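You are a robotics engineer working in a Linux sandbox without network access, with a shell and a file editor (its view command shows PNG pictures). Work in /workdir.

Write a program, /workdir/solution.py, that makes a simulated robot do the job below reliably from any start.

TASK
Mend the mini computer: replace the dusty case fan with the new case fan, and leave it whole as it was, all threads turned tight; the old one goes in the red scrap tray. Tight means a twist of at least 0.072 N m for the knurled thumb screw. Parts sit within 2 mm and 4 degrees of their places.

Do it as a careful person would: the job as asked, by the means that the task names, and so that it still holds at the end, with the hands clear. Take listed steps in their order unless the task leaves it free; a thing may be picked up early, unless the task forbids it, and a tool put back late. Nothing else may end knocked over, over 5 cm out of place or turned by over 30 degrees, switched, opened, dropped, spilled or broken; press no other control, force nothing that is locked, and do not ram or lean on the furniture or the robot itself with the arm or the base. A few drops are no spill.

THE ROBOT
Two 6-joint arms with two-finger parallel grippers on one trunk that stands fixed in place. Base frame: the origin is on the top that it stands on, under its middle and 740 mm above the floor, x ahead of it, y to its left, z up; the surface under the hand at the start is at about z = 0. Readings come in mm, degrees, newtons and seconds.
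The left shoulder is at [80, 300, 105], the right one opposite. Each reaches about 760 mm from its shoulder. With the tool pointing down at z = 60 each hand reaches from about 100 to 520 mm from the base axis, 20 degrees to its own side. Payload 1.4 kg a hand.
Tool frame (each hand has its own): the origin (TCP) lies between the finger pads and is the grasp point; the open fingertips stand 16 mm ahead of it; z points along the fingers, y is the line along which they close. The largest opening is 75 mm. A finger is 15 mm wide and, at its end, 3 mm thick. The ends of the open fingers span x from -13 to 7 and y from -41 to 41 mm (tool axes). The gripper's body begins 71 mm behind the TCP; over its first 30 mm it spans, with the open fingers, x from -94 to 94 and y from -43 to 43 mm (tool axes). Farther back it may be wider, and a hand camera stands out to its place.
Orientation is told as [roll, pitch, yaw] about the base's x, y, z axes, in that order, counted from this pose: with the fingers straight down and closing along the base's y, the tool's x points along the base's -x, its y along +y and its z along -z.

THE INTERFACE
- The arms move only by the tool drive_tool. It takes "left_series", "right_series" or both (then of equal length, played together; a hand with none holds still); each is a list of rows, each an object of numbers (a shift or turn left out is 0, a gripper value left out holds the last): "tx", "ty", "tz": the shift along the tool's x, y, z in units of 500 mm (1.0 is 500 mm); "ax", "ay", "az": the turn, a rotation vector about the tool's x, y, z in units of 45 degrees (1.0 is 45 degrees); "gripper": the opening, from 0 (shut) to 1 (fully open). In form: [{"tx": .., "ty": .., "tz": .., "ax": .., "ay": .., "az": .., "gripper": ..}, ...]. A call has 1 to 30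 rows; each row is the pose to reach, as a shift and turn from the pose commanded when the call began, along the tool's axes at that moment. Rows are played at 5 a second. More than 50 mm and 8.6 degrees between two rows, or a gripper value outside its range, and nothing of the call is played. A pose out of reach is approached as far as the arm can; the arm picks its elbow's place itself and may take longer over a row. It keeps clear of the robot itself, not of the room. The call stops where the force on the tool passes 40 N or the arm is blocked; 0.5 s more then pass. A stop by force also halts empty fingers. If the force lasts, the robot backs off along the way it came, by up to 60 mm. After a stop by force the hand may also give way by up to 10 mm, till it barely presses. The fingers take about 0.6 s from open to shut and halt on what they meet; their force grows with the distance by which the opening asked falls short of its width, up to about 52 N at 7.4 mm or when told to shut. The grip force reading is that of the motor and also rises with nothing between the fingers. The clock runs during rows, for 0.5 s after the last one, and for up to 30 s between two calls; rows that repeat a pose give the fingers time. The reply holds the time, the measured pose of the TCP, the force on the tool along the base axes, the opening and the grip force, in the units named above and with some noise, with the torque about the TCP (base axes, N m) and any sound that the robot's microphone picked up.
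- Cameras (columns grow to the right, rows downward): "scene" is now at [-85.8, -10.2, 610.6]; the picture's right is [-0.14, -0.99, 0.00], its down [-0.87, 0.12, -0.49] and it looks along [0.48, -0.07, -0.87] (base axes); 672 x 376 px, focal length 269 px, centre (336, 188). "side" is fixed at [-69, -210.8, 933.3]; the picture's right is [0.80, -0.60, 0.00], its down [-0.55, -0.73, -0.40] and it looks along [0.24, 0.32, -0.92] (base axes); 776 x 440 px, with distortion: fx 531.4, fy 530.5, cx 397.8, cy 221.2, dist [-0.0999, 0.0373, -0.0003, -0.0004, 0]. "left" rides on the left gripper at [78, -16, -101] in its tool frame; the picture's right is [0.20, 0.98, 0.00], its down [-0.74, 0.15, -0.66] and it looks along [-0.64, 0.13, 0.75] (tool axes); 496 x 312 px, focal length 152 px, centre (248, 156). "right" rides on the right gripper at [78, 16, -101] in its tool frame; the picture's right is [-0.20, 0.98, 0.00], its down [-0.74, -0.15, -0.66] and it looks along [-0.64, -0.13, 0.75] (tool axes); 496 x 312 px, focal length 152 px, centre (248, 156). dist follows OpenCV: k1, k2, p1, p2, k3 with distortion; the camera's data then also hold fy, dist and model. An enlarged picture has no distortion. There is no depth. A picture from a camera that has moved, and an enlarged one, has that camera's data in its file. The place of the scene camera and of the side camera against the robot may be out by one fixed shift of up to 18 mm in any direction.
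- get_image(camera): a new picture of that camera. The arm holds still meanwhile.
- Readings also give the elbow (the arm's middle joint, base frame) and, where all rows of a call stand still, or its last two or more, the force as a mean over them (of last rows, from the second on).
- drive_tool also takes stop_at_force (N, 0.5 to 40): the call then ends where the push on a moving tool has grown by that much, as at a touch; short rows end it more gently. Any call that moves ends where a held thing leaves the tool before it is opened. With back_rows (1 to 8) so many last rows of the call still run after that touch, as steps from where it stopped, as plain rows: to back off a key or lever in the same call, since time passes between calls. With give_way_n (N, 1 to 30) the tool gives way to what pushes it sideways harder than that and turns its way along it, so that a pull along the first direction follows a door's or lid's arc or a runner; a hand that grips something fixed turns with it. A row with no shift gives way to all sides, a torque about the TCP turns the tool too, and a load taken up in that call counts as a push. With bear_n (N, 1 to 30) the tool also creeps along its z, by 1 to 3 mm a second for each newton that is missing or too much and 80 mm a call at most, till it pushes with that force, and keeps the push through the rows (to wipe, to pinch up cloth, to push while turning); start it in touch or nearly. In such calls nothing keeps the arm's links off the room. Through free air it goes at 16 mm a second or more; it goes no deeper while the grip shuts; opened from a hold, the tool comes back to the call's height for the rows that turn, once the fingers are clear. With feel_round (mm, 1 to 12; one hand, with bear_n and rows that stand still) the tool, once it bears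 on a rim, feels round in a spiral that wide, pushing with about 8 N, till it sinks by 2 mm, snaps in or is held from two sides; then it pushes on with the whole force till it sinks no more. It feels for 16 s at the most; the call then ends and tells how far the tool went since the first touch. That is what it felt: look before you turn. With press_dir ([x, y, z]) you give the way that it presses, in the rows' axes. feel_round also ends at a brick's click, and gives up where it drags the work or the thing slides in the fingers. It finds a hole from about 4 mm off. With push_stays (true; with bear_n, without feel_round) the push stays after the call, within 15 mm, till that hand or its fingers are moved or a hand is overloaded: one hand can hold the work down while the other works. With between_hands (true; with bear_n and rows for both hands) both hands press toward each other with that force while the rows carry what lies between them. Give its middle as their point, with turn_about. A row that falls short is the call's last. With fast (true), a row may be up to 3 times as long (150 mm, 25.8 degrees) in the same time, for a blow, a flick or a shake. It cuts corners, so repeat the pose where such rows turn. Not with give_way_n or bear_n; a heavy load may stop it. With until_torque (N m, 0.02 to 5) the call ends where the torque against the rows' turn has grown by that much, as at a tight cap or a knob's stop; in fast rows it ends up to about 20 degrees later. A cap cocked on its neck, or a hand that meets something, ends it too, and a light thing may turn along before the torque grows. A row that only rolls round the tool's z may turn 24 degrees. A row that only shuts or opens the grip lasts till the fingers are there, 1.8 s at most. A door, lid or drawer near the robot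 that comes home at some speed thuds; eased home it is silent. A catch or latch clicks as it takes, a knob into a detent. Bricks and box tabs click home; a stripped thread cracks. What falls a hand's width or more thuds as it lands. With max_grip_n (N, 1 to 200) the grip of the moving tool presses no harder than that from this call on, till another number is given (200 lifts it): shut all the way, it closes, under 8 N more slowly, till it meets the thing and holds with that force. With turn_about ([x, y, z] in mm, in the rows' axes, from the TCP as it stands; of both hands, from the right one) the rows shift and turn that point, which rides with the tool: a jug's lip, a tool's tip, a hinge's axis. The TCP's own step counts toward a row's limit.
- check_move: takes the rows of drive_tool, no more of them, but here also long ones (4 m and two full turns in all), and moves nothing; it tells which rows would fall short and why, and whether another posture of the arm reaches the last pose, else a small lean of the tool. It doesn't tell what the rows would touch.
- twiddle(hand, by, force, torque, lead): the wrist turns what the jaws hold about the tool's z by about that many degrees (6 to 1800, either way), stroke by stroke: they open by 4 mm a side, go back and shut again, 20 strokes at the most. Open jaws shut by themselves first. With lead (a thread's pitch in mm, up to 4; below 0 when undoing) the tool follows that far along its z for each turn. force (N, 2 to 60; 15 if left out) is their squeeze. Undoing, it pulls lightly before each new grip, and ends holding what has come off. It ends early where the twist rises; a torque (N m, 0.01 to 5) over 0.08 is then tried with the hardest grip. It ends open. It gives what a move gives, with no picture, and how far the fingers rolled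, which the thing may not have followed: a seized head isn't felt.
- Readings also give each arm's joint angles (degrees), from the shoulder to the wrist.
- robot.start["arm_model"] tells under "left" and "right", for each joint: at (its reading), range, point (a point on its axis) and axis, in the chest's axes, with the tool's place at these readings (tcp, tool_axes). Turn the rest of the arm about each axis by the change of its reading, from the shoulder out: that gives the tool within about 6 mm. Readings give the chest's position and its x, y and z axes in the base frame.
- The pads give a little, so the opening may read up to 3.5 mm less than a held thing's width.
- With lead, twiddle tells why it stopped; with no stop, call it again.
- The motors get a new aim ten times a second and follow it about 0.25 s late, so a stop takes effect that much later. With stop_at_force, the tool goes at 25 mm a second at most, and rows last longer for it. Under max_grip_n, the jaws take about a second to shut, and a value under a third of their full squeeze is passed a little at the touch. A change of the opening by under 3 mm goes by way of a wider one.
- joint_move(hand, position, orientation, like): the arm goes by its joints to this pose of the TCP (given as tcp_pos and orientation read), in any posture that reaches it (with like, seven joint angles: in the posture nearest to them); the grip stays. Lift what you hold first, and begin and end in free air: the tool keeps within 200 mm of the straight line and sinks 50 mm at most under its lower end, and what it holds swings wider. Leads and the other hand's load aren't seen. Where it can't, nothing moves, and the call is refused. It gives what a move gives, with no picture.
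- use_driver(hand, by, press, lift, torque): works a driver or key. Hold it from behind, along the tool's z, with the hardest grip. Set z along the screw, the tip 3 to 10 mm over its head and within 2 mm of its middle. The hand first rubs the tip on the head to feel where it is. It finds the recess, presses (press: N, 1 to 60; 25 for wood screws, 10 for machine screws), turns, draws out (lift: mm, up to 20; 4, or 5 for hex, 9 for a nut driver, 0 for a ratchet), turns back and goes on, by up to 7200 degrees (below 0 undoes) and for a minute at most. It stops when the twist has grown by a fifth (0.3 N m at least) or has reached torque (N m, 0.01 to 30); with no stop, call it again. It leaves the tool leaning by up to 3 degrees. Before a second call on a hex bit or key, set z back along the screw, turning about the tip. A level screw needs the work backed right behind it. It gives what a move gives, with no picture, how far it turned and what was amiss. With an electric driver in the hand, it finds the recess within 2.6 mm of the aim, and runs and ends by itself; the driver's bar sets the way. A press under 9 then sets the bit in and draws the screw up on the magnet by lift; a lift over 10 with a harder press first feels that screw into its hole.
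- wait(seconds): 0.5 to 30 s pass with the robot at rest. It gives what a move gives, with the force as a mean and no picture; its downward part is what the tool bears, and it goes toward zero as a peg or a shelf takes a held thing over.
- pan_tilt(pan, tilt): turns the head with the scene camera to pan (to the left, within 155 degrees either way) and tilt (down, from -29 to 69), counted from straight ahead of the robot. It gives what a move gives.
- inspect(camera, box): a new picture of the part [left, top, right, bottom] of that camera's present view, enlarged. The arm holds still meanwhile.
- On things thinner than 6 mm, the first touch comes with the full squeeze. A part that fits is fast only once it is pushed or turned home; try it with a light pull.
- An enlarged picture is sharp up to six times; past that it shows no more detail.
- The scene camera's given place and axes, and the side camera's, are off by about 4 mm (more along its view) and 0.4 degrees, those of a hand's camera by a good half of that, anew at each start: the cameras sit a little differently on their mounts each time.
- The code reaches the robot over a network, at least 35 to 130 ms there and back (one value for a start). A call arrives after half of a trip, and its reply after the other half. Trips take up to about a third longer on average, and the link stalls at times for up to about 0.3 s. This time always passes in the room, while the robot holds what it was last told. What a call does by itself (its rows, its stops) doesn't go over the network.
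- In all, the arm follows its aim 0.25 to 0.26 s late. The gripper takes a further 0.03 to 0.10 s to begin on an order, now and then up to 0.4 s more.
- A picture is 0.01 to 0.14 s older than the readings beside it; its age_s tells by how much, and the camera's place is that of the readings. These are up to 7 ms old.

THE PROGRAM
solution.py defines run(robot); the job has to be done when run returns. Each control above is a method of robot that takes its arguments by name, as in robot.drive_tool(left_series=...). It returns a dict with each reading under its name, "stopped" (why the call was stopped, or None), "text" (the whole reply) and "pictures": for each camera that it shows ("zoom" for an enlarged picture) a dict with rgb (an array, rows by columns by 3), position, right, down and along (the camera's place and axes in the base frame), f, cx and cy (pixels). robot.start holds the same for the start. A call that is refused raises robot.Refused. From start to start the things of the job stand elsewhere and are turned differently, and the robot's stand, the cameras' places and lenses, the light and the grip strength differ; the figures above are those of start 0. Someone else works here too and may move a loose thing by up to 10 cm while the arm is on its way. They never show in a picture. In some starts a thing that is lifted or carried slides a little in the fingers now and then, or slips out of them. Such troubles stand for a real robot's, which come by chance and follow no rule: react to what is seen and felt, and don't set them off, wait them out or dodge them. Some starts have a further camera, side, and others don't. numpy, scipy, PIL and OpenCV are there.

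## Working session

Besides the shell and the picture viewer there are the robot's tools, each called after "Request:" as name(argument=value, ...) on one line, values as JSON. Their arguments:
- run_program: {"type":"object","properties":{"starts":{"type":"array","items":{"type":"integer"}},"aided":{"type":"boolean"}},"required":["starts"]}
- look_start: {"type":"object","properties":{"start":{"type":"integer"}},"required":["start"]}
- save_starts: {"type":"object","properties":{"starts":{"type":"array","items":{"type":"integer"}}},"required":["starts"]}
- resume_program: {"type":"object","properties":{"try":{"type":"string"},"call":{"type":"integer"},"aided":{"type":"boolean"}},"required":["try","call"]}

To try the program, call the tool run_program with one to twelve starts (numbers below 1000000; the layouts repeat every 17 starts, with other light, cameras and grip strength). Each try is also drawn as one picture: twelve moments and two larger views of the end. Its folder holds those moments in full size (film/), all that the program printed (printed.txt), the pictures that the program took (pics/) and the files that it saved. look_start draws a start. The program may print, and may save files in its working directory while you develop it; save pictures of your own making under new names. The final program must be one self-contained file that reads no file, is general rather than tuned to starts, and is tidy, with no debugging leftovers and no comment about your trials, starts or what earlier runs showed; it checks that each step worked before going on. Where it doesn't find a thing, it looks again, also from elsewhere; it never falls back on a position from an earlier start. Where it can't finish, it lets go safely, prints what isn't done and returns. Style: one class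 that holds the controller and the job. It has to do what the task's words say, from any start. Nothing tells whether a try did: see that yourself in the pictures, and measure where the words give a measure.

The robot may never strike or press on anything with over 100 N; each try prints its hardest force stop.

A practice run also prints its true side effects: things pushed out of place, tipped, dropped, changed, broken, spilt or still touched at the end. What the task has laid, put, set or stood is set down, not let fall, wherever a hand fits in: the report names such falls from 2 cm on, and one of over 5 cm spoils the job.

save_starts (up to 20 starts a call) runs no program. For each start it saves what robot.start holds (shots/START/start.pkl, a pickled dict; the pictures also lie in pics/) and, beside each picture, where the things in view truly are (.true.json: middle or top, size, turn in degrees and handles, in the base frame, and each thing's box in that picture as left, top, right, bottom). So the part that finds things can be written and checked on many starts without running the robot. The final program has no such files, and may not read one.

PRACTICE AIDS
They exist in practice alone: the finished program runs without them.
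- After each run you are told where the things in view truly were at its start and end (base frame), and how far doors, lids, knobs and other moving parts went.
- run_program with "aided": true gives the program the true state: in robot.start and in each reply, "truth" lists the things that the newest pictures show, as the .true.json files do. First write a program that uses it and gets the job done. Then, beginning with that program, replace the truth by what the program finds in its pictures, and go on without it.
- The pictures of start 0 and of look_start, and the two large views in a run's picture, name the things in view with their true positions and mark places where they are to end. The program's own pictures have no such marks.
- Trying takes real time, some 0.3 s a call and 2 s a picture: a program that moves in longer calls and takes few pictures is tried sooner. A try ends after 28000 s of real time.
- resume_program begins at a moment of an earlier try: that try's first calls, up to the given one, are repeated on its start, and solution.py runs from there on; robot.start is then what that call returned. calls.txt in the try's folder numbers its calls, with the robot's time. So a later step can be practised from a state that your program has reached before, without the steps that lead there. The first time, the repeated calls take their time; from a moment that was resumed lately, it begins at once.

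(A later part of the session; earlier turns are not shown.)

Request:
run_program(starts=[58,92,79,93,89,81,77,85,86,91], aided=true)

```text
start 58: the program ran to its end; ended at 1303 s after 898 calls; force stops 0; side effects: none; picture: runs/050_start58/film.png
truly, at the start (base frame, mm): new case fan middle [24.0, 137.0, 5.0], turned 52.0 degrees; mini computer lid middle [265.0, 130.0, 63.0], turned -90.0 degrees; knurled thumb screw middle [206.0, 71.0, 63.0], turned -90.0 degrees; scrap top [240.0, -70.0, 4.0], turned -90.0 degrees; green cross screwdriver middle [381.0, 485.0, 70.0], turned -90.0 degrees; leaflet middle [471.0, -30.0, 133.0], turned -85.0 degrees; screwdriver foot middle [380.0, 485.0, 20.0], turned -90.0 degrees; mini computer middle [265.0, 130.0, 29.0], turned -90.0 degrees; netbook blower middle [288.0, 480.0, 4.0], turned -90.0 degrees; red scrap tray middle [240.0, -70.0, 15.0], turned -90.0 degrees; screw rail middle [200.0, 465.0, 9.0], turned -90.0 degrees; flat netbook battery middle [290.0, 592.0, 17.0], turned 0.0 degrees; battery rest middle [290.0, 585.0, 6.0], turned 0.0 degrees; black pack lid middle [345.0, -560.0, 14.0], turned -90.0 degrees; nickel contact plate middle [167.0, -490.0, 15.0], turned -90.0 degrees; green guard board middle [222.0, -550.0, 15.0], turned -90.0 degrees
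truly, at the end (base frame, mm): new case fan middle [242.0, 142.0, 25.0], turned 180.0 degrees; mini computer lid middle [265.0, 130.0, 63.0], turned -91.0 degrees; knurled thumb screw middle [205.0, 72.0, 63.0], turned 38.0 degrees; dusty case fan middle [240.0, -71.0, 9.0], turned -90.0 degrees; scrap top [240.0, -70.0, 4.0], turned -90.0 degrees; nickel contact plate middle [167.0, -570.0, 15.0], turned -90.0 degrees; nickel contact plate middle [167.0, -530.0, 15.0], turned -90.0 degrees; slotted parts block middle [182.0, -550.0, 7.0], turned -90.0 degrees; nickel contact plate middle [167.0, -490.0, 15.0], turned -90.0 degrees; screw rail middle [200.0, 465.0, 9.0], turned -90.0 degrees; flat netbook battery middle [290.0, 592.0, 17.0], turned 0.0 degrees; green guard board middle [222.0, -550.0, 15.0], turned -90.0 degrees; battery rest middle [290.0, 585.0, 6.0], turned 0.0 degrees; netbook blower middle [288.0, 480.0, 4.0], turned -90.0 degrees; blue netbook middle [285.0, 800.0, 13.0], turned -90.0 degrees; green cross screwdriver middle [381.0, 485.0, 70.0], turned -90.0 degrees
The thumb screw bears 0.18 N m.
Done.

start 92: the program ran to its end; ended at 887 s after 591 calls; force stops 0; side effects: none; picture: runs/050_start92/film.png
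truly, at the start (base frame, mm): new case fan middle [24.0, 137.0, 5.0], turned 52.0 degrees; mini computer lid middle [265.0, 130.0, 63.0], turned -90.0 degrees; knurled thumb screw middle [206.0, 71.0, 63.0], turned -90.0 degrees; scrap top [240.0, -70.0, 4.0], turned -90.0 degrees; green cross screwdriver middle [381.0, 485.0, 70.0], turned -90.0 degrees; leaflet middle [471.0, -31.0, 133.0], turned -85.0 degrees; screwdriver foot middle [380.0, 485.0, 20.0], turned -90.0 degrees; mini computer middle [265.0, 130.0, 29.0], turned -90.0 degrees; netbook blower middle [288.0, 480.0, 4.0], turned -90.0 degrees; red scrap tray middle [240.0, -70.0, 15.0], turned -90.0 degrees; screw rail middle [200.0, 465.0, 9.0], turned -90.0 degrees; flat netbook battery middle [290.0, 592.0, 17.0], turned 0.0 degrees; battery rest middle [290.0, 585.0, 6.0], turned 0.0 degrees; black pack lid middle [345.0, -560.0, 14.0], turned -90.0 degrees; nickel contact plate middle [167.0, -490.0, 15.0], turned -90.0 degrees; green guard board middle [222.0, -550.0, 15.0], turned -90.0 degrees
truly, at the end (base frame, mm): new case fan middle [14.0, 65.0, 5.0], turned 52.0 degrees; orange air duct middle [133.0, 39.0, 5.0], turned 178.0 degrees; blue drive bridge middle [452.0, 380.0, 7.0], turned -92.0 degrees; mini computer lid middle [324.0, 335.0, 11.0], turned -92.0 degrees; knurled thumb screw middle [263.0, 278.0, 13.0], turned 81.0 degrees; dusty case fan middle [240.0, -71.0, 9.0], turned -90.0 degrees; scrap top [240.0, -70.0, 4.0], turned -90.0 degrees; nickel contact plate middle [167.0, -570.0, 15.0], turned -90.0 degrees; nickel contact plate middle [167.0, -530.0, 15.0], turned -90.0 degrees; slotted parts block middle [182.0, -550.0, 7.0], turned -90.0 degrees; nickel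 contact plate middle [167.0, -490.0, 15.0], turned -90.0 degrees; screw rail middle [200.0, 465.0, 9.0], turned -90.0 degrees; flat netbook battery middle [290.0, 592.0, 17.0], turned 0.0 degrees; green guard board middle [222.0, -550.0, 15.0], turned -90.0 degrees; battery rest middle [290.0, 585.0, 6.0], turned 0.0 degrees; netbook blower middle [288.0, 480.0, 4.0], turned -90.0 degrees
Trouble: the new fan is not where it was.
Trouble: no hand can take the new fan to its place.
Trouble: no hand can take the new fan to its place.
Trouble: no hand can take the new fan to its place.
Trouble: no hand can take the new fan to its place.
Trouble: no hand can take the new fan to its place.
Trouble: no hand can take the new fan to its place.
Trouble: no hand can take the new fan to its place.
Not done: fit the new fan; fit the air duct; fit the drive bridge; fit the lid; tighten the thumb screw; look the work over.

start 79: the program ran to its end; ended at 1451 s after 905 calls; force stops 0; side effects: none; picture: runs/050_start79/film.png
truly, at the start (base frame, mm): new case fan middle [137.0, 56.0, 5.0], turned 31.0 degrees; mini computer lid middle [265.0, 30.0, 63.0], turned -90.0 degrees; knurled thumb screw middle [206.0, -29.0, 63.0], turned -90.0 degrees; scrap top [240.0, -170.0, 4.0], turned -90.0 degrees; green cross screwdriver middle [381.0, 385.0, 70.0], turned -90.0 degrees; screwdriver foot middle [380.0, 385.0, 20.0], turned -90.0 degrees; netbook blower middle [288.0, 380.0, 4.0], turned -90.0 degrees; red scrap tray middle [240.0, -170.0, 15.0], turned -90.0 degrees; leaflet middle [487.0, 67.0, 133.0], turned -90.0 degrees; screw rail middle [200.0, 365.0, 9.0], turned -90.0 degrees; flat netbook battery middle [290.0, 492.0, 17.0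], turned 0.0 degrees; mini computer middle [265.0, 30.0, 29.0], turned -90.0 degrees; black pack lid middle [345.0, -660.0, 14.0], turned -90.0 degrees; nickel contact plate middle [167.0, -590.0, 15.0], turned -90.0 degrees; green guard board middle [222.0, -650.0, 15.0], turned -90.0 degrees; nickel contact plate middle [167.0, -630.0, 15.0], turned -90.0 degrees
truly, at the end (base frame, mm): new case fan middle [243.0, 43.0, 25.0], turned 180.0 degrees; mini computer lid middle [264.0, 31.0, 63.0], turned -90.0 degrees; knurled thumb screw middle [205.0, -28.0, 63.0], turned 45.0 degrees; dusty case fan middle [240.0, -170.0, 9.0], turned -90.0 degrees; scrap top [240.0, -170.0, 4.0], turned -90.0 degrees; nickel contact plate middle [167.0, -630.0, 15.0], turned -90.0 degrees; nickel contact plate middle [167.0, -670.0, 15.0], turned -90.0 degrees; nickel contact plate middle [167.0, -590.0, 15.0], turned -90.0 degrees; slotted parts block middle [182.0, -650.0, 7.0], turned -90.0 degrees; green guard board middle [222.0, -650.0, 15.0], turned -90.0 degrees; blue netbook middle [285.0, 700.0, 13.0], turned -90.0 degrees; black pack lid middle [345.0, -660.0, 14.0], turned -90.0 degrees; flat netbook battery middle [290.0, 492.0, 17.0], turned 0.0 degrees; screw rail middle [200.0, 365.0, 9.0], turned -90.0 degrees; netbook blower middle [288.0, 380.0, 4.0], turned -90.0 degrees; green cross screwdriver middle [381.0, 385.0, 70.0], turned -90.0 degrees
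The thumb screw bears 0.21 N m.
Done.

start 93: the program ran to its end; ended at 1349 s after 847 calls; force stops 0; side effects: none; picture: runs/050_start93/film.png
truly, at the start (base frame, mm): new case fan middle [111.0, 14.0, 5.0], turned 134.0 degrees; mini computer lid middle [265.0, 80.0, 63.0], turned -90.0 degrees; knurled thumb screw middle [206.0, 21.0, 63.0], turned -90.0 degrees; scrap top [240.0, -120.0, 4.0], turned -90.0 degrees; green cross screwdriver middle [381.0, 435.0, 70.0], turned -90.0 degrees; silver cross screw middle [200.0, 373.0, 18.0], turned -90.0 degrees; netbook blower middle [288.0, 430.0, 4.0], turned -90.0 degrees; silver cross screw middle [200.0, 401.0, 18.0], turned -90.0 degrees; screwdriver foot middle [380.0, 435.0, 20.0], turned -90.0 degrees; screw rail middle [200.0, 415.0, 9.0], turned -90.0 degrees; silver cross screw middle [200.0, 429.0, 18.0], turned -90.0 degrees; silver cross screw middle [200.0, 457.0, 18.0], turned -90.0 degrees; mini computer middle [265.0, 80.0, 29.0], turned -90.0 degrees; flat netbook battery middle [290.0, 542.0, 17.0], turned 0.0 degrees; red scrap tray middle [240.0, -120.0, 15.0], turned -90.0 degrees; battery rest middle [290.0, 535.0, 6.0], turned 0.0 degrees
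truly, at the end (base frame, mm): new case fan middle [242.0, 93.0, 25.0], turned 179.0 degrees; mini computer lid middle [264.0, 81.0, 63.0], turned -90.0 degrees; knurled thumb screw middle [205.0, 22.0, 63.0], turned 24.0 degrees; dusty case fan middle [241.0, -119.0, 9.0], turned -90.0 degrees; scrap top [240.0, -120.0, 4.0], turned -90.0 degrees; nickel contact plate middle [167.0, -620.0, 15.0], turned -90.0 degrees; nickel contact plate middle [167.0, -580.0, 15.0], turned -90.0 degrees; slotted parts block middle [182.0, -600.0, 7.0], turned -90.0 degrees; nickel contact plate middle [167.0, -540.0, 15.0], turned -90.0 degrees; green guard board middle [222.0, -600.0, 15.0], turned -90.0 degrees; silver cross screw middle [200.0, 457.0, 18.0], turned -90.0 degrees; silver cross screw middle [200.0, 429.0, 18.0], turned -90.0 degrees; flat netbook battery middle [290.0, 542.0, 17.0], turned 0.0 degrees; battery rest middle [290.0, 535.0, 6.0], turned 0.0 degrees; screw rail middle [200.0, 415.0, 9.0], turned -90.0 degrees; silver cross screw middle [200.0, 401.0, 18.0], turned -90.0 degrees
The thumb screw bears 0.21 N m.
Done.

start 89: the program ran to its end; ended at 1525 s after 1077 calls; force stops 0; side effects: none; picture: runs/050_start89/film.png
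truly, at the start (base frame, mm): new case fan middle [72.0, 106.0, 5.0], turned -40.0 degrees; mini computer lid middle [265.0, 30.0, 63.0], turned -90.0 degrees; knurled thumb screw middle [206.0, -29.0, 63.0], turned -90.0 degrees; scrap top [240.0, -170.0, 4.0], turned -90.0 degrees; green cross screwdriver middle [381.0, 385.0, 70.0], turned -90.0 degrees; screwdriver foot middle [380.0, 385.0, 20.0], turned -90.0 degrees; netbook blower middle [288.0, 380.0, 4.0], turned -90.0 degrees; red scrap tray middle [240.0, -170.0, 15.0], turned -90.0 degrees; screw rail middle [200.0, 365.0, 9.0], turned -90.0 degrees; flat netbook battery middle [290.0, 492.0, 17.0], turned 0.0 degrees; battery rest middle [290.0, 485.0, 6.0], turned 0.0 degrees; leaflet middle [465.0, -29.0, 133.0], turned -91.0 degrees; mini computer middle [265.0, 30.0, 29.0], turned -90.0 degrees; black pack lid middle [345.0, -660.0, 14.0], turned -90.0 degrees; slotted parts block middle [182.0, -650.0, 7.0], turned -90.0 degrees; leaflet middle [539.0, 700.0, 133.0], turned -90.0 degrees
truly, at the end (base frame, mm): new case fan middle [242.0, 45.0, 25.0], turned -1.0 degrees; mini computer lid middle [264.0, 33.0, 63.0], turned -91.0 degrees; knurled thumb screw middle [204.0, -25.0, 63.0], turned 35.0 degrees; dusty case fan middle [238.0, -170.0, 9.0], turned -90.0 degrees; scrap top [240.0, -170.0, 4.0], turned -90.0 degrees; nickel contact plate middle [167.0, -630.0, 15.0], turned -90.0 degrees; nickel contact plate middle [167.0, -670.0, 15.0], turned -90.0 degrees; nickel contact plate middle [167.0, -590.0, 15.0], turned -90.0 degrees; slotted parts block middle [182.0, -650.0, 7.0], turned -90.0 degrees; green guard board middle [222.0, -650.0, 15.0], turned -90.0 degrees; blue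 netbook middle [285.0, 700.0, 13.0], turned -90.0 degrees; flat netbook battery middle [290.0, 492.0, 17.0], turned 0.0 degrees; battery rest middle [290.0, 485.0, 6.0], turned 0.0 degrees; black pack lid middle [345.0, -660.0, 14.0], turned -90.0 degrees; screw rail middle [200.0, 365.0, 9.0], turned -90.0 degrees; netbook blower middle [288.0, 380.0, 4.0], turned -90.0 degrees
Trouble: the right arm's way is barred: stopped in row 8 (right hand): the held thing left the tool; the commanded pose is now the measured one.
Trouble: the right arm's way is barred: stopped in row 18 (right hand): the held thing left the tool; the commanded pose is now the measured one.
Trouble: the lid hangs aslant in the fingers.
The thumb screw bears 0.19 N m.
Done.

start 81: the program ran to its end; ended at 1321 s after 886 calls; force stops 0; side effects: none; picture: runs/050_start81/film.png
truly, at the start (base frame, mm): new case fan middle [108.0, 90.0, 5.0], turned -23.0 degrees; mini computer lid middle [265.0, -70.0, 63.0], turned -90.0 degrees; knurled thumb screw middle [206.0, -129.0, 63.0], turned -90.0 degrees; scrap top [240.0, -270.0, 4.0], turned -90.0 degrees; green cross screwdriver middle [381.0, 285.0, 70.0], turned -90.0 degrees; screwdriver foot middle [380.0, 285.0, 20.0], turned -90.0 degrees; red scrap tray middle [240.0, -270.0, 15.0], turned -90.0 degrees; netbook blower middle [288.0, 280.0, 4.0], turned -90.0 degrees; flat netbook battery middle [290.0, 392.0, 17.0], turned 0.0 degrees; screw rail middle [200.0, 265.0, 9.0], turned -90.0 degrees; mini computer middle [265.0, -70.0, 29.0], turned -90.0 degrees; leaflet middle [467.0, -61.0, 133.0], turned -91.0 degrees; leaflet middle [539.0, 600.0, 133.0], turned -90.0 degrees; blue netbook middle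 [285.0, 600.0, 13.0], turned -90.0 degrees; nickel contact plate middle [167.0, -690.0, 15.0], turned -90.0 degrees
truly, at the end (base frame, mm): new case fan middle [243.0, -58.0, 25.0], turned 0.0 degrees; mini computer lid middle [265.0, -70.0, 63.0], turned -90.0 degrees; knurled thumb screw middle [206.0, -129.0, 63.0], turned 34.0 degrees; dusty case fan middle [239.0, -270.0, 9.0], turned -90.0 degrees; scrap top [240.0, -270.0, 4.0], turned -90.0 degrees; nickel contact plate middle [167.0, -690.0, 15.0], turned -90.0 degrees; nickel contact plate middle [167.0, -730.0, 15.0], turned -90.0 degrees; nickel contact plate middle [167.0, -770.0, 15.0], turned -90.0 degrees; slotted parts block middle [182.0, -750.0, 7.0], turned -90.0 degrees; green guard board middle [222.0, -750.0, 15.0], turned -90.0 degrees; blue netbook middle [285.0, 600.0, 13.0], turned -90.0 degrees; black pack lid middle [345.0, -760.0, 14.0], turned -90.0 degrees; flat netbook battery middle [290.0, 392.0, 17.0], turned 0.0 degrees; screw rail middle [200.0, 265.0, 9.0], turned -90.0 degrees; red scrap tray middle [240.0, -270.0, 15.0], turned -90.0 degrees
Trouble: the drive bridge is not where it was.
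The thumb screw bears 0.28 N m.
Done.

start 77: the program ran to its end; ended at 1357 s after 808 calls; force stops 0; side effects: none; picture: runs/050_start77/film.png
truly, at the start (base frame, mm): new case fan middle [204.0, 158.0, 5.0], turned -32.0 degrees; mini computer lid middle [265.0, 30.0, 63.0], turned -90.0 degrees; knurled thumb screw middle [206.0, -29.0, 63.0], turned -90.0 degrees; scrap top [240.0, -170.0, 4.0], turned -90.0 degrees; green cross screwdriver middle [381.0, 385.0, 70.0], turned -90.0 degrees; screwdriver foot middle [380.0, 385.0, 20.0], turned -90.0 degrees; netbook blower middle [288.0, 380.0, 4.0], turned -90.0 degrees; red scrap tray middle [240.0, -170.0, 15.0], turned -90.0 degrees; screw rail middle [200.0, 365.0, 9.0], turned -90.0 degrees; flat netbook battery middle [290.0, 492.0, 17.0], turned 0.0 degrees; battery rest middle [290.0, 485.0, 6.0], turned 0.0 degrees; leaflet middle [466.0, -4.0, 133.0], turned -86.0 degrees; mini computer middle [265.0, 30.0, 29.0], turned -90.0 degrees; black pack lid middle [345.0, -660.0, 14.0], turned -90.0 degrees; nickel contact plate middle [167.0, -590.0, 15.0], turned -90.0 degrees; green guard board middle [222.0, -650.0, 15.0], turned -90.0 degrees
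truly, at the end (base frame, mm): new case fan middle [243.0, 44.0, 25.0], turned -91.0 degrees; mini computer lid middle [264.0, 32.0, 63.0], turned -91.0 degrees; knurled thumb screw middle [205.0, -27.0, 63.0], turned 49.0 degrees; dusty case fan middle [242.0, -169.0, 9.0], turned -90.0 degrees; scrap top [240.0, -170.0, 4.0], turned -90.0 degrees; nickel contact plate middle [167.0, -630.0, 15.0], turned -90.0 degrees; nickel contact plate middle [167.0, -590.0, 15.0], turned -90.0 degrees; nickel contact plate middle [167.0, -670.0, 15.0], turned -90.0 degrees; slotted parts block middle [182.0, -650.0, 7.0], turned -90.0 degrees; green guard board middle [222.0, -650.0, 15.0], turned -90.0 degrees; blue netbook middle [285.0, 700.0, 13.0], turned -90.0 degrees; black pack lid middle [345.0, -660.0, 14.0], turned -90.0 degrees; flat netbook battery middle [290.0, 492.0, 17.0], turned 0.0 degrees; battery rest middle [290.0, 485.0, 6.0], turned 0.0 degrees; screw rail middle [200.0, 365.0, 9.0], turned -90.0 degrees; netbook blower middle [288.0, 380.0, 4.0], turned -90.0 degrees
The thumb screw bears 0.20 N m.
Done.

start 85: the program ran to its end; ended at 1334 s after 814 calls; force stops 0; side effects: none; picture: runs/050_start85/film.png
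truly, at the start (base frame, mm): new case fan middle [181.0, 214.0, 5.0], turned 88.0 degrees; mini computer lid middle [265.0, 30.0, 63.0], turned -90.0 degrees; knurled thumb screw middle [206.0, -29.0, 63.0], turned -90.0 degrees; scrap top [240.0, -170.0, 4.0], turned -90.0 degrees; netbook blower middle [288.0, 380.0, 4.0], turned -90.0 degrees; silver cross screw middle [200.0, 351.0, 18.0], turned -90.0 degrees; screwdriver foot middle [380.0, 385.0, 20.0], turned -90.0 degrees; silver cross screw middle [200.0, 379.0, 18.0], turned -90.0 degrees; screw rail middle [200.0, 365.0, 9.0], turned -90.0 degrees; silver cross screw middle [200.0, 407.0, 18.0], turned -90.0 degrees; flat netbook battery middle [290.0, 492.0, 17.0], turned 0.0 degrees; battery rest middle [290.0, 485.0, 6.0], turned 0.0 degrees; red scrap tray middle [240.0, -170.0, 15.0], turned -90.0 degrees; leaflet middle [476.0, 68.0, 133.0], turned -91.0 degrees; mini computer middle [265.0, 30.0, 29.0], turned -90.0 degrees; black pack lid middle [345.0, -660.0, 14.0], turned -90.0 degrees
truly, at the end (base frame, mm): new case fan middle [244.0, 42.0, 25.0], turned 90.0 degrees; mini computer lid middle [265.0, 30.0, 63.0], turned -90.0 degrees; knurled thumb screw middle [206.0, -29.0, 63.0], turned 43.0 degrees; dusty case fan middle [239.0, -170.0, 9.0], turned -90.0 degrees; scrap top [240.0, -170.0, 4.0], turned -90.0 degrees; nickel contact plate middle [167.0, -630.0, 15.0], turned -90.0 degrees; nickel contact plate middle [167.0, -670.0, 15.0], turned -90.0 degrees; nickel contact plate middle [167.0, -590.0, 15.0], turned -90.0 degrees; slotted parts block middle [182.0, -650.0, 7.0], turned -90.0 degrees; green guard board middle [222.0, -650.0, 15.0], turned -90.0 degrees; blue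 netbook middle [285.0, 700.0, 13.0], turned -90.0 degrees; black pack lid middle [345.0, -660.0, 14.0], turned -90.0 degrees; silver cross screw middle [200.0, 407.0, 18.0], turned -90.0 degrees; flat netbook battery middle [290.0, 492.0, 17.0], turned 0.0 degrees; battery rest middle [290.0, 485.0, 6.0], turned 0.0 degrees; silver cross screw middle [200.0, 379.0, 18.0], turned -90.0 degrees
The thumb screw bears 0.25 N m.
Done.

start 86: the program ran to its end; ended at 1297 s after 858 calls; force stops 0; side effects: none; picture: runs/050_start86/film.png
truly, at the start (base frame, mm): new case fan middle [159.0, 159.0, 5.0], turned -38.0 degrees; mini computer lid middle [265.0, 30.0, 63.0], turned -90.0 degrees; knurled thumb screw middle [206.0, -29.0, 63.0], turned -90.0 degrees; scrap top [240.0, -170.0, 4.0], turned -90.0 degrees; green cross screwdriver middle [381.0, 385.0, 70.0], turned -90.0 degrees; screwdriver foot middle [380.0, 385.0, 20.0], turned -90.0 degrees; netbook blower middle [288.0, 380.0, 4.0], turned -90.0 degrees; leaflet middle [480.0, 88.0, 133.0], turned -95.0 degrees; red scrap tray middle [240.0, -170.0, 15.0], turned -90.0 degrees; screw rail middle [200.0, 365.0, 9.0], turned -90.0 degrees; flat netbook battery middle [290.0, 492.0, 17.0], turned 0.0 degrees; battery rest middle [290.0, 485.0, 6.0], turned 0.0 degrees; mini computer middle [265.0, 30.0, 29.0], turned -90.0 degrees; black pack lid middle [345.0, -660.0, 14.0], turned -90.0 degrees; nickel contact plate middle [167.0, -590.0, 15.0], turned -90.0 degrees; green guard board middle [222.0, -650.0, 15.0], turned -90.0 degrees
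truly, at the end (base frame, mm): new case fan middle [243.0, 43.0, 25.0], turned 90.0 degrees; mini computer lid middle [265.0, 31.0, 63.0], turned -90.0 degrees; knurled thumb screw middle [206.0, -28.0, 63.0], turned 35.0 degrees; dusty case fan middle [240.0, -170.0, 9.0], turned -90.0 degrees; scrap top [240.0, -170.0, 4.0], turned -90.0 degrees; nickel contact plate middle [167.0, -630.0, 15.0], turned -90.0 degrees; nickel contact plate middle [167.0, -590.0, 15.0], turned -90.0 degrees; nickel contact plate middle [167.0, -670.0, 15.0], turned -90.0 degrees; slotted parts block middle [182.0, -650.0, 7.0], turned -90.0 degrees; green guard board middle [222.0, -650.0, 15.0], turned -90.0 degrees; blue netbook middle [285.0, 700.0, 13.0], turned -90.0 degrees; black pack lid middle [345.0, -660.0, 14.0], turned -90.0 degrees; flat netbook battery middle [290.0, 492.0, 17.0], turned 0.0 degrees; battery rest middle [290.0, 485.0, 6.0], turned 0.0 degrees; screw rail middle [200.0, 365.0, 9.0], turned -90.0 degrees; netbook blower middle [288.0, 380.0, 4.0], turned -90.0 degrees
The thumb screw bears 0.25 N m.
Done.

start 91: the program ran to its end; ended at 1315 s after 914 calls; force stops 0; side effects: none; picture: runs/050_start91/film.png
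truly, at the start (base frame, mm): new case fan middle [233.0, 140.0, 5.0], turned -137.0 degrees; mini computer lid middle [265.0, -20.0, 63.0], turned -90.0 degrees; knurled thumb screw middle [206.0, -79.0, 63.0], turned -90.0 degrees; scrap top [240.0, -220.0, 4.0], turned -90.0 degrees; green cross screwdriver middle [381.0, 335.0, 70.0], turned -90.0 degrees; netbook blower middle [288.0, 330.0, 4.0], turned -90.0 degrees; screwdriver foot middle [380.0, 335.0, 20.0], turned -90.0 degrees; silver cross screw middle [200.0, 329.0, 18.0], turned -90.0 degrees; red scrap tray middle [240.0, -220.0, 15.0], turned -90.0 degrees; screw rail middle [200.0, 315.0, 9.0], turned -90.0 degrees; silver cross screw middle [200.0, 357.0, 18.0], turned -90.0 degrees; flat netbook battery middle [290.0, 442.0, 17.0], turned 0.0 degrees; leaflet middle [464.0, -39.0, 133.0], turned -89.0 degrees; mini computer middle [265.0, -20.0, 29.0], turned -90.0 degrees; blue netbook middle [285.0, 650.0, 13.0], turned -90.0 degrees; nickel contact plate middle [167.0, -640.0, 15.0], turned -90.0 degrees
truly, at the end (base frame, mm): new case fan middle [244.0, -10.0, 25.0], turned -178.0 degrees; mini computer lid middle [267.0, -21.0, 63.0], turned -89.0 degrees; knurled thumb screw middle [209.0, -82.0, 63.0], turned 23.0 degrees; dusty case fan middle [241.0, -220.0, 9.0], turned -90.0 degrees; scrap top [240.0, -220.0, 4.0], turned -90.0 degrees; nickel contact plate middle [167.0, -640.0, 15.0], turned -90.0 degrees; nickel contact plate middle [167.0, -680.0, 15.0], turned -90.0 degrees; nickel contact plate middle [167.0, -720.0, 15.0], turned -90.0 degrees; slotted parts block middle [182.0, -700.0, 7.0], turned -90.0 degrees; green guard board middle [222.0, -700.0, 15.0],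 turned -90.0 degrees; blue netbook middle [285.0, 650.0, 13.0], turned -90.0 degrees; flat netbook battery middle [290.0, 442.0, 17.0], turned 0.0 degrees; black pack lid middle [345.0, -710.0, 14.0], turned -90.0 degrees; silver cross screw middle [200.0, 357.0, 18.0], turned -90.0 degrees; silver cross screw middle [200.0, 329.0, 18.0], turned -90.0 degrees; screw rail middle [200.0, 315.0, 9.0], turned -90.0 degrees
The thumb screw bears 0.26 N m.
Done.
```

```bash
cd /workdir && cp -r src src_050 && V=1 ./L 050_start92/ | sed -n '/STEP 6/,$p' | head -75 | cut -c1-190; ls runs/050_start92/v05*.png | head -20
```

```text
 441 727 STEP 6 fit the new fan
 442 729 . l 2 [225.6,-92.7,80.7] F [1.0,-1.3,-1.2] Tz 0.06 o 65.3 
 443 731 . l 7 [225.1,-91.4,112.7] F [-3.9,7.9,-2.3] Tz 0.05 o 65.3 
 443 731 glide miss [-0.3 0.2 -1.4 -0.1 -0. -0.]
 443 731 BUILD_IN new fan 
 443 731 SURVEY 
 444 737 . l 30 [310.2,346.2,193.2] F [2.1,-0.6,-0.4] Tz 0.05 o 65.3 
 445 743 . l 27 [58.3,651.2,192.9] F [-0.3,-6.1,-4.4] Tz 0.08 o 65.3 
 446 743 fit 446 scene lid r9 share 0.99 hits 449/648 (300.0,346.1,-1.4 y-0.0 t0.0) d [0.1 0. -0.1 0. -0. -0.] 0.4s
 447 743 fit 447 scene computer r9 share 0.93 hits 390/420 (247.4,137.0,0.6 y2.7 t0.2) d [0. 0. -0.1 -0. 0.2 -0.] 0.3s
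 447 743 learn [-12.94 -12.21 -6.6 0.29 -0.23 2.34] [247.6 137.04 2.66]
 448 743 fit 448 scene scrap tray r9 share 0.99 hits 116/236 (226.3,-62.5,8.5 y2.1 t1.9) d [-4. 2.7 5.6 -0.4 1.8 -0.3] 0.2s
 449 743 fit 449 scene new fan r9 share 0.28 hits 50/272 (14.5,146.1,-2.3 y53.6 t1.6) d [-9.1 4. -2.4 -0.3 -0. 1.8] 0.3s
 450 743 fit 450 scene new fan r24 share 0.94 hits 169/272 (7.0,135.3,-0.5 y53.9 t0.6) d [-16.6 -6.8 -0.6 -0.8 -1.3 2.] 0.8s
 451 743 misfit -> [239.78,22.30]
 453 743 . check (row 23: the arm would meet the robot's body; short by 76.0 mm and 0.0 degrees; no clear p 24
 454 743 . check (row 23: the arm would meet the robot's body; short by 13.0 mm and 0.0 degrees; another po 24
 455 743 . check (row 23: the arm would meet the robot's body; short by 20.0 mm and 0.0 degrees; another po 24
 459 743 . check (row 22: the arm would meet the robot's body; short by 16.0 mm and 0.0 degrees; another po 23
 460 743 . check (row 22: the arm would meet the robot's body; short by 22.0 mm and 0.0 degrees; another po 23
 461 743 . check (row 22: the arm would meet the robot's body; short by 38.0 mm and 0.0 degrees; another po 23
 463 743 . check (row 23: the arm would meet the robot's body; short by 48.0 mm and 0.0 degrees; another po 24
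 467 743 . check (row 22: the arm would meet the robot's body; short by 71.0 mm and 1.0 degrees; no clear p 23
 468 743 . check (row 22: the arm would meet the robot's body; short by 60.0 mm and 1.0 degrees; no clear p 23
 469 743 . check (row 22: the arm would meet the robot's body; short by 44.0 mm and 0.0 degrees; no clear p 23
 471 743 . check (row 21: the arm would meet the robot's body; short by 3.0 mm and 1.0 degrees; no clear po 23
 473 743 . check (row 22: the arm would meet the robot's body; short by 29.0 mm and 0.0 degrees; another po 23
 479 743 . check (row 24: the arm would meet the robot's body; short by 3.0 mm and 1.0 degrees; no clear po 24
 482 743 HOLDS l y90 t0:8.1; l y-90 t20:14.5;
 487 743 . check (row 13: the arm would meet the robot's body; short by 22.0 mm and 12.0 degrees; another p 20
 489 743 . check (row 13: the arm would meet the robot's body; short by 3.0 mm and 1.0 degrees; another pos 20
 496 743 . check (row 16: the arm would meet the robot's body; short by 10.0 mm and 9.0 degrees; another po 26
 497 743 . check (row 15: the arm would meet the robot's body; short by 8.0 mm and 7.0 degrees; another pos 26
 498 743 . check (row 15: the arm would meet the robot's body; short by 20.0 mm and 18.0 degrees; another p 26
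 499 743 . check (row 15: joint 6 at its end (1 is at the shoulder); short by 4.0 mm and 3.0 degrees; no cl 18
 500 743 . check (row 15: joint 6 at its end (1 is at the shoulder); short by 4.0 mm and 3.0 degrees; no cl 18
 501 743 . check (row 15: joint 6 at its end (1 is at the shoulder); short by 10.0 mm and 5.0 degrees; no c 18
 502 743 . check (row 16: joint 6 at its end (1 is at the shoulder); short by 54.0 mm and 6.0 degrees; no c 18
 503 743 . check (row 16: joint 6 at its end (1 is at the shoulder); short by 74.0 mm and 8.0 degrees; no c 18
 504 743 . check (row 16: joint 6 at its end (1 is at the shoulder); short by 85.0 mm and 8.0 degrees; no c 18
 504 743 plan -> [left,(0.0,0.0,19.5 y90.0 t0.0),(225.0,148.0,20.6 y-177.3 t0.2)] from (7.0,135.3,-0.5 y53.9 t0.6) strain 8.1 0.1
 504 743 PICK left new fan (0.0,0.0,19.5 y90.0 t0.0) 
 505 756 . l 2 [58.7,651.7,192.8] F [1.0,-3.7,-1.7] Tz 0.02 o 61.3 
 506 763 . l 30 [295.0,393.1,192.3] F [0.2,0.8,0.1] Tz 0.03 o 61.3 
 507 770 . l 30 [208.3,109.6,195.3] F [1.9,-4.5,2.0] Tz 0.04 o 61.3 
 508 776 . l 30 [-13.3,116.0,113.8] F [-0.9,-2.0,2.2] Tz 0.02 o 61.3 
 509 777 . l 2 [-13.4,115.9,113.8] F [-2.0,-1.5,2.7] Tz 0.01 o 61.3 
 510 777 fit 510 left new fan r12 share 0.93 hits 168/272 (9.1,130.1,2.6 y54.1 t1.0) d [2.1 -5.2 3.2 -1.6 0.1 0.1] 0.7s
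 511 782 . l 10 {'stop_at_force': 28} [-10.8,108.7,44.4] F [-2.4,-2.3,1.6] Tz 0.03 o 61.3 
 511 782 glide miss [1.3 0.5 -1.7 0.1 -0.4 -0.1]
 512 782 fit 512 left new fan r6 share 0.07 hits 13/180 (11.9,117.9,0.9 y54.0 t1.0) d [2.8 -12.2 -1.7 -0. -0. -0.] 0.4s
 513 782 fit 513 left new fan r18 share 0.15 hits 27/272 (19.4,105.2,-3.0 y54.8 t3.3) d [10.3 -24.9 -5.6 -2.3 0.2 0.7] 0.6s
 513 782 RAISED pick RuntimeError('the new fan is not where it was')
 513 782 TRUTH new[14,65,5]y52; lid[324,335,11]y-92; screw[263,278,13]y81; compu[265,130,29]y-90; tray[240,-70,15]y-90
 514 785 . l 2 [-11.8,108.9,45.0] F [0.1,-1.6,0.3] Tz 0.02 o 67.3 
 515 787 . l 10 [-9.9,112.1,117.2] F [1.0,-0.3,-2.6] Tz -0.03 o 67.3 
 515 787 glide miss [0.5 0.9 0.4 -0.1 0.1 -0.2]
 515 787 BUILD_IN new fan 
 515 787 SURVEY 
 516 794 . l 30 [224.0,120.2,194.1] F [-2.4,3.0,-3.4] Tz -0.08 o 67.3 
 517 801 . l 30 [283.6,418.7,193.0] F [-0.7,-0.5,-0.7] Tz 0.02 o 67.3 
 518 808 . l 30 [58.4,650.1,193.9] F [0.1,-6.2,-3.9] Tz -0.04 o 67.3 
 519 808 fit 519 scene lid r9 share 0.99 hits 449/648 (300.1,346.1,-1.4 y-0.0 t0.1) d [0. 0. -0. 0. -0. 0.] 0.4s
 520 808 fit 520 scene computer r9 share 0.93 hits 392/420 (247.4,136.9,0.6 y2.7 t0.2) d [-0.1 -0. 0.1 -0.1 0.2 -0.] 0.4s
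 520 808 learn [-13.09 -12.24 -6.77 0.3 -0.25 2.34] [247.57 137.03 2.66]
 521 808 fit 521 scene scrap tray r9 share 0.99 hits 117/236 (226.2,-62.5,8.7 y2.0 t2.0) d [-0.2 0. 0.2 -0.5 1.9 -0.1] 0.2s
 522 808 fit 522 scene new fan r9 share 0.06 hits 11/272 (6.0,120.0,3.2 y54.7 t1.1) d [-3.1 -10.2 0.5 -0.1 0.1 0.6] 0.3s
 523 808 fit 523 scene new fan r24 share 0.15 hits 26/272 (16.6,92.5,5.2 y65.3 t2.0) d [7.5 -37.6 2.5 -0.6 -1.1 11.3] 0.7s
 523 808 SEARCH new fan 
 525 808 fit 525 scene new fan r110 share 0.74 hits 133/272 (-0.9,62.2,1.4 y54.4 t2.0) d [-10. -67.9 1.4 0.2 2.1 54.4] 0.9s
 525 808 fit 525 scene new fan r110 share 0.71 hits 128/272 (-2.9,60.4,12.5 y-35.8 t5.5) d [-11.9 -69.7 -13.5 -5.4 1.4 -35.7] 0.9s
 525 808 fit 525 scene new fan r110 share 0.59 hits 105/180 (103.7,66.2,43.1 y-0.8 t3.9) d [94.6 -63.9 -8.9 -3.9 -0.4 -0.8] 0.9s
 525 808 fit 525 scene new fan r110 share 0.56 hits 102/180 (108.1,68.7,32.7 y0.8 t5.5) d [99. -61.4 -2.3 -23.6 -3.4 -0.2] 0.8s
 525 808 fit 525 scene new fan r110 share 0.65 hits 118/272 (-5.3,58.3,24.9 y-35.8 t11.9) d [-14.4 -71.8 -10.1 15.2 -6.2 -35.2] 0.9s
 525 808 fit 525 scene new fan r110 share 0.66 hits 119/272 (-4.9,58.4,23.7 y54.4 t11.5) d [-14. -71.8 -11.3 6.3 -16.2 54.3] 0.9s
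runs/050_start92/v0510.png
runs/050_start92/v0512.png
runs/050_start92/v0513.png
runs/050_start92/v0519.png
runs/050_start92/v0520.png
runs/050_start92/v0521.png
runs/050_start92/v0522.png
runs/050_start92/v0523.png
runs/050_start92/v0524.png
runs/050_start92/v0525.png
runs/050_start92/v0526.png
runs/050_start92/v0527.png
runs/050_start92/v0528.png
runs/050_start92/v0529.png
runs/050_start92/v0530.png
runs/050_start92/v0531.png
runs/050_start92/v0532.png
runs/050_start92/v0533.png
runs/050_start92/v0534.png
runs/050_start92/v0535.png
```

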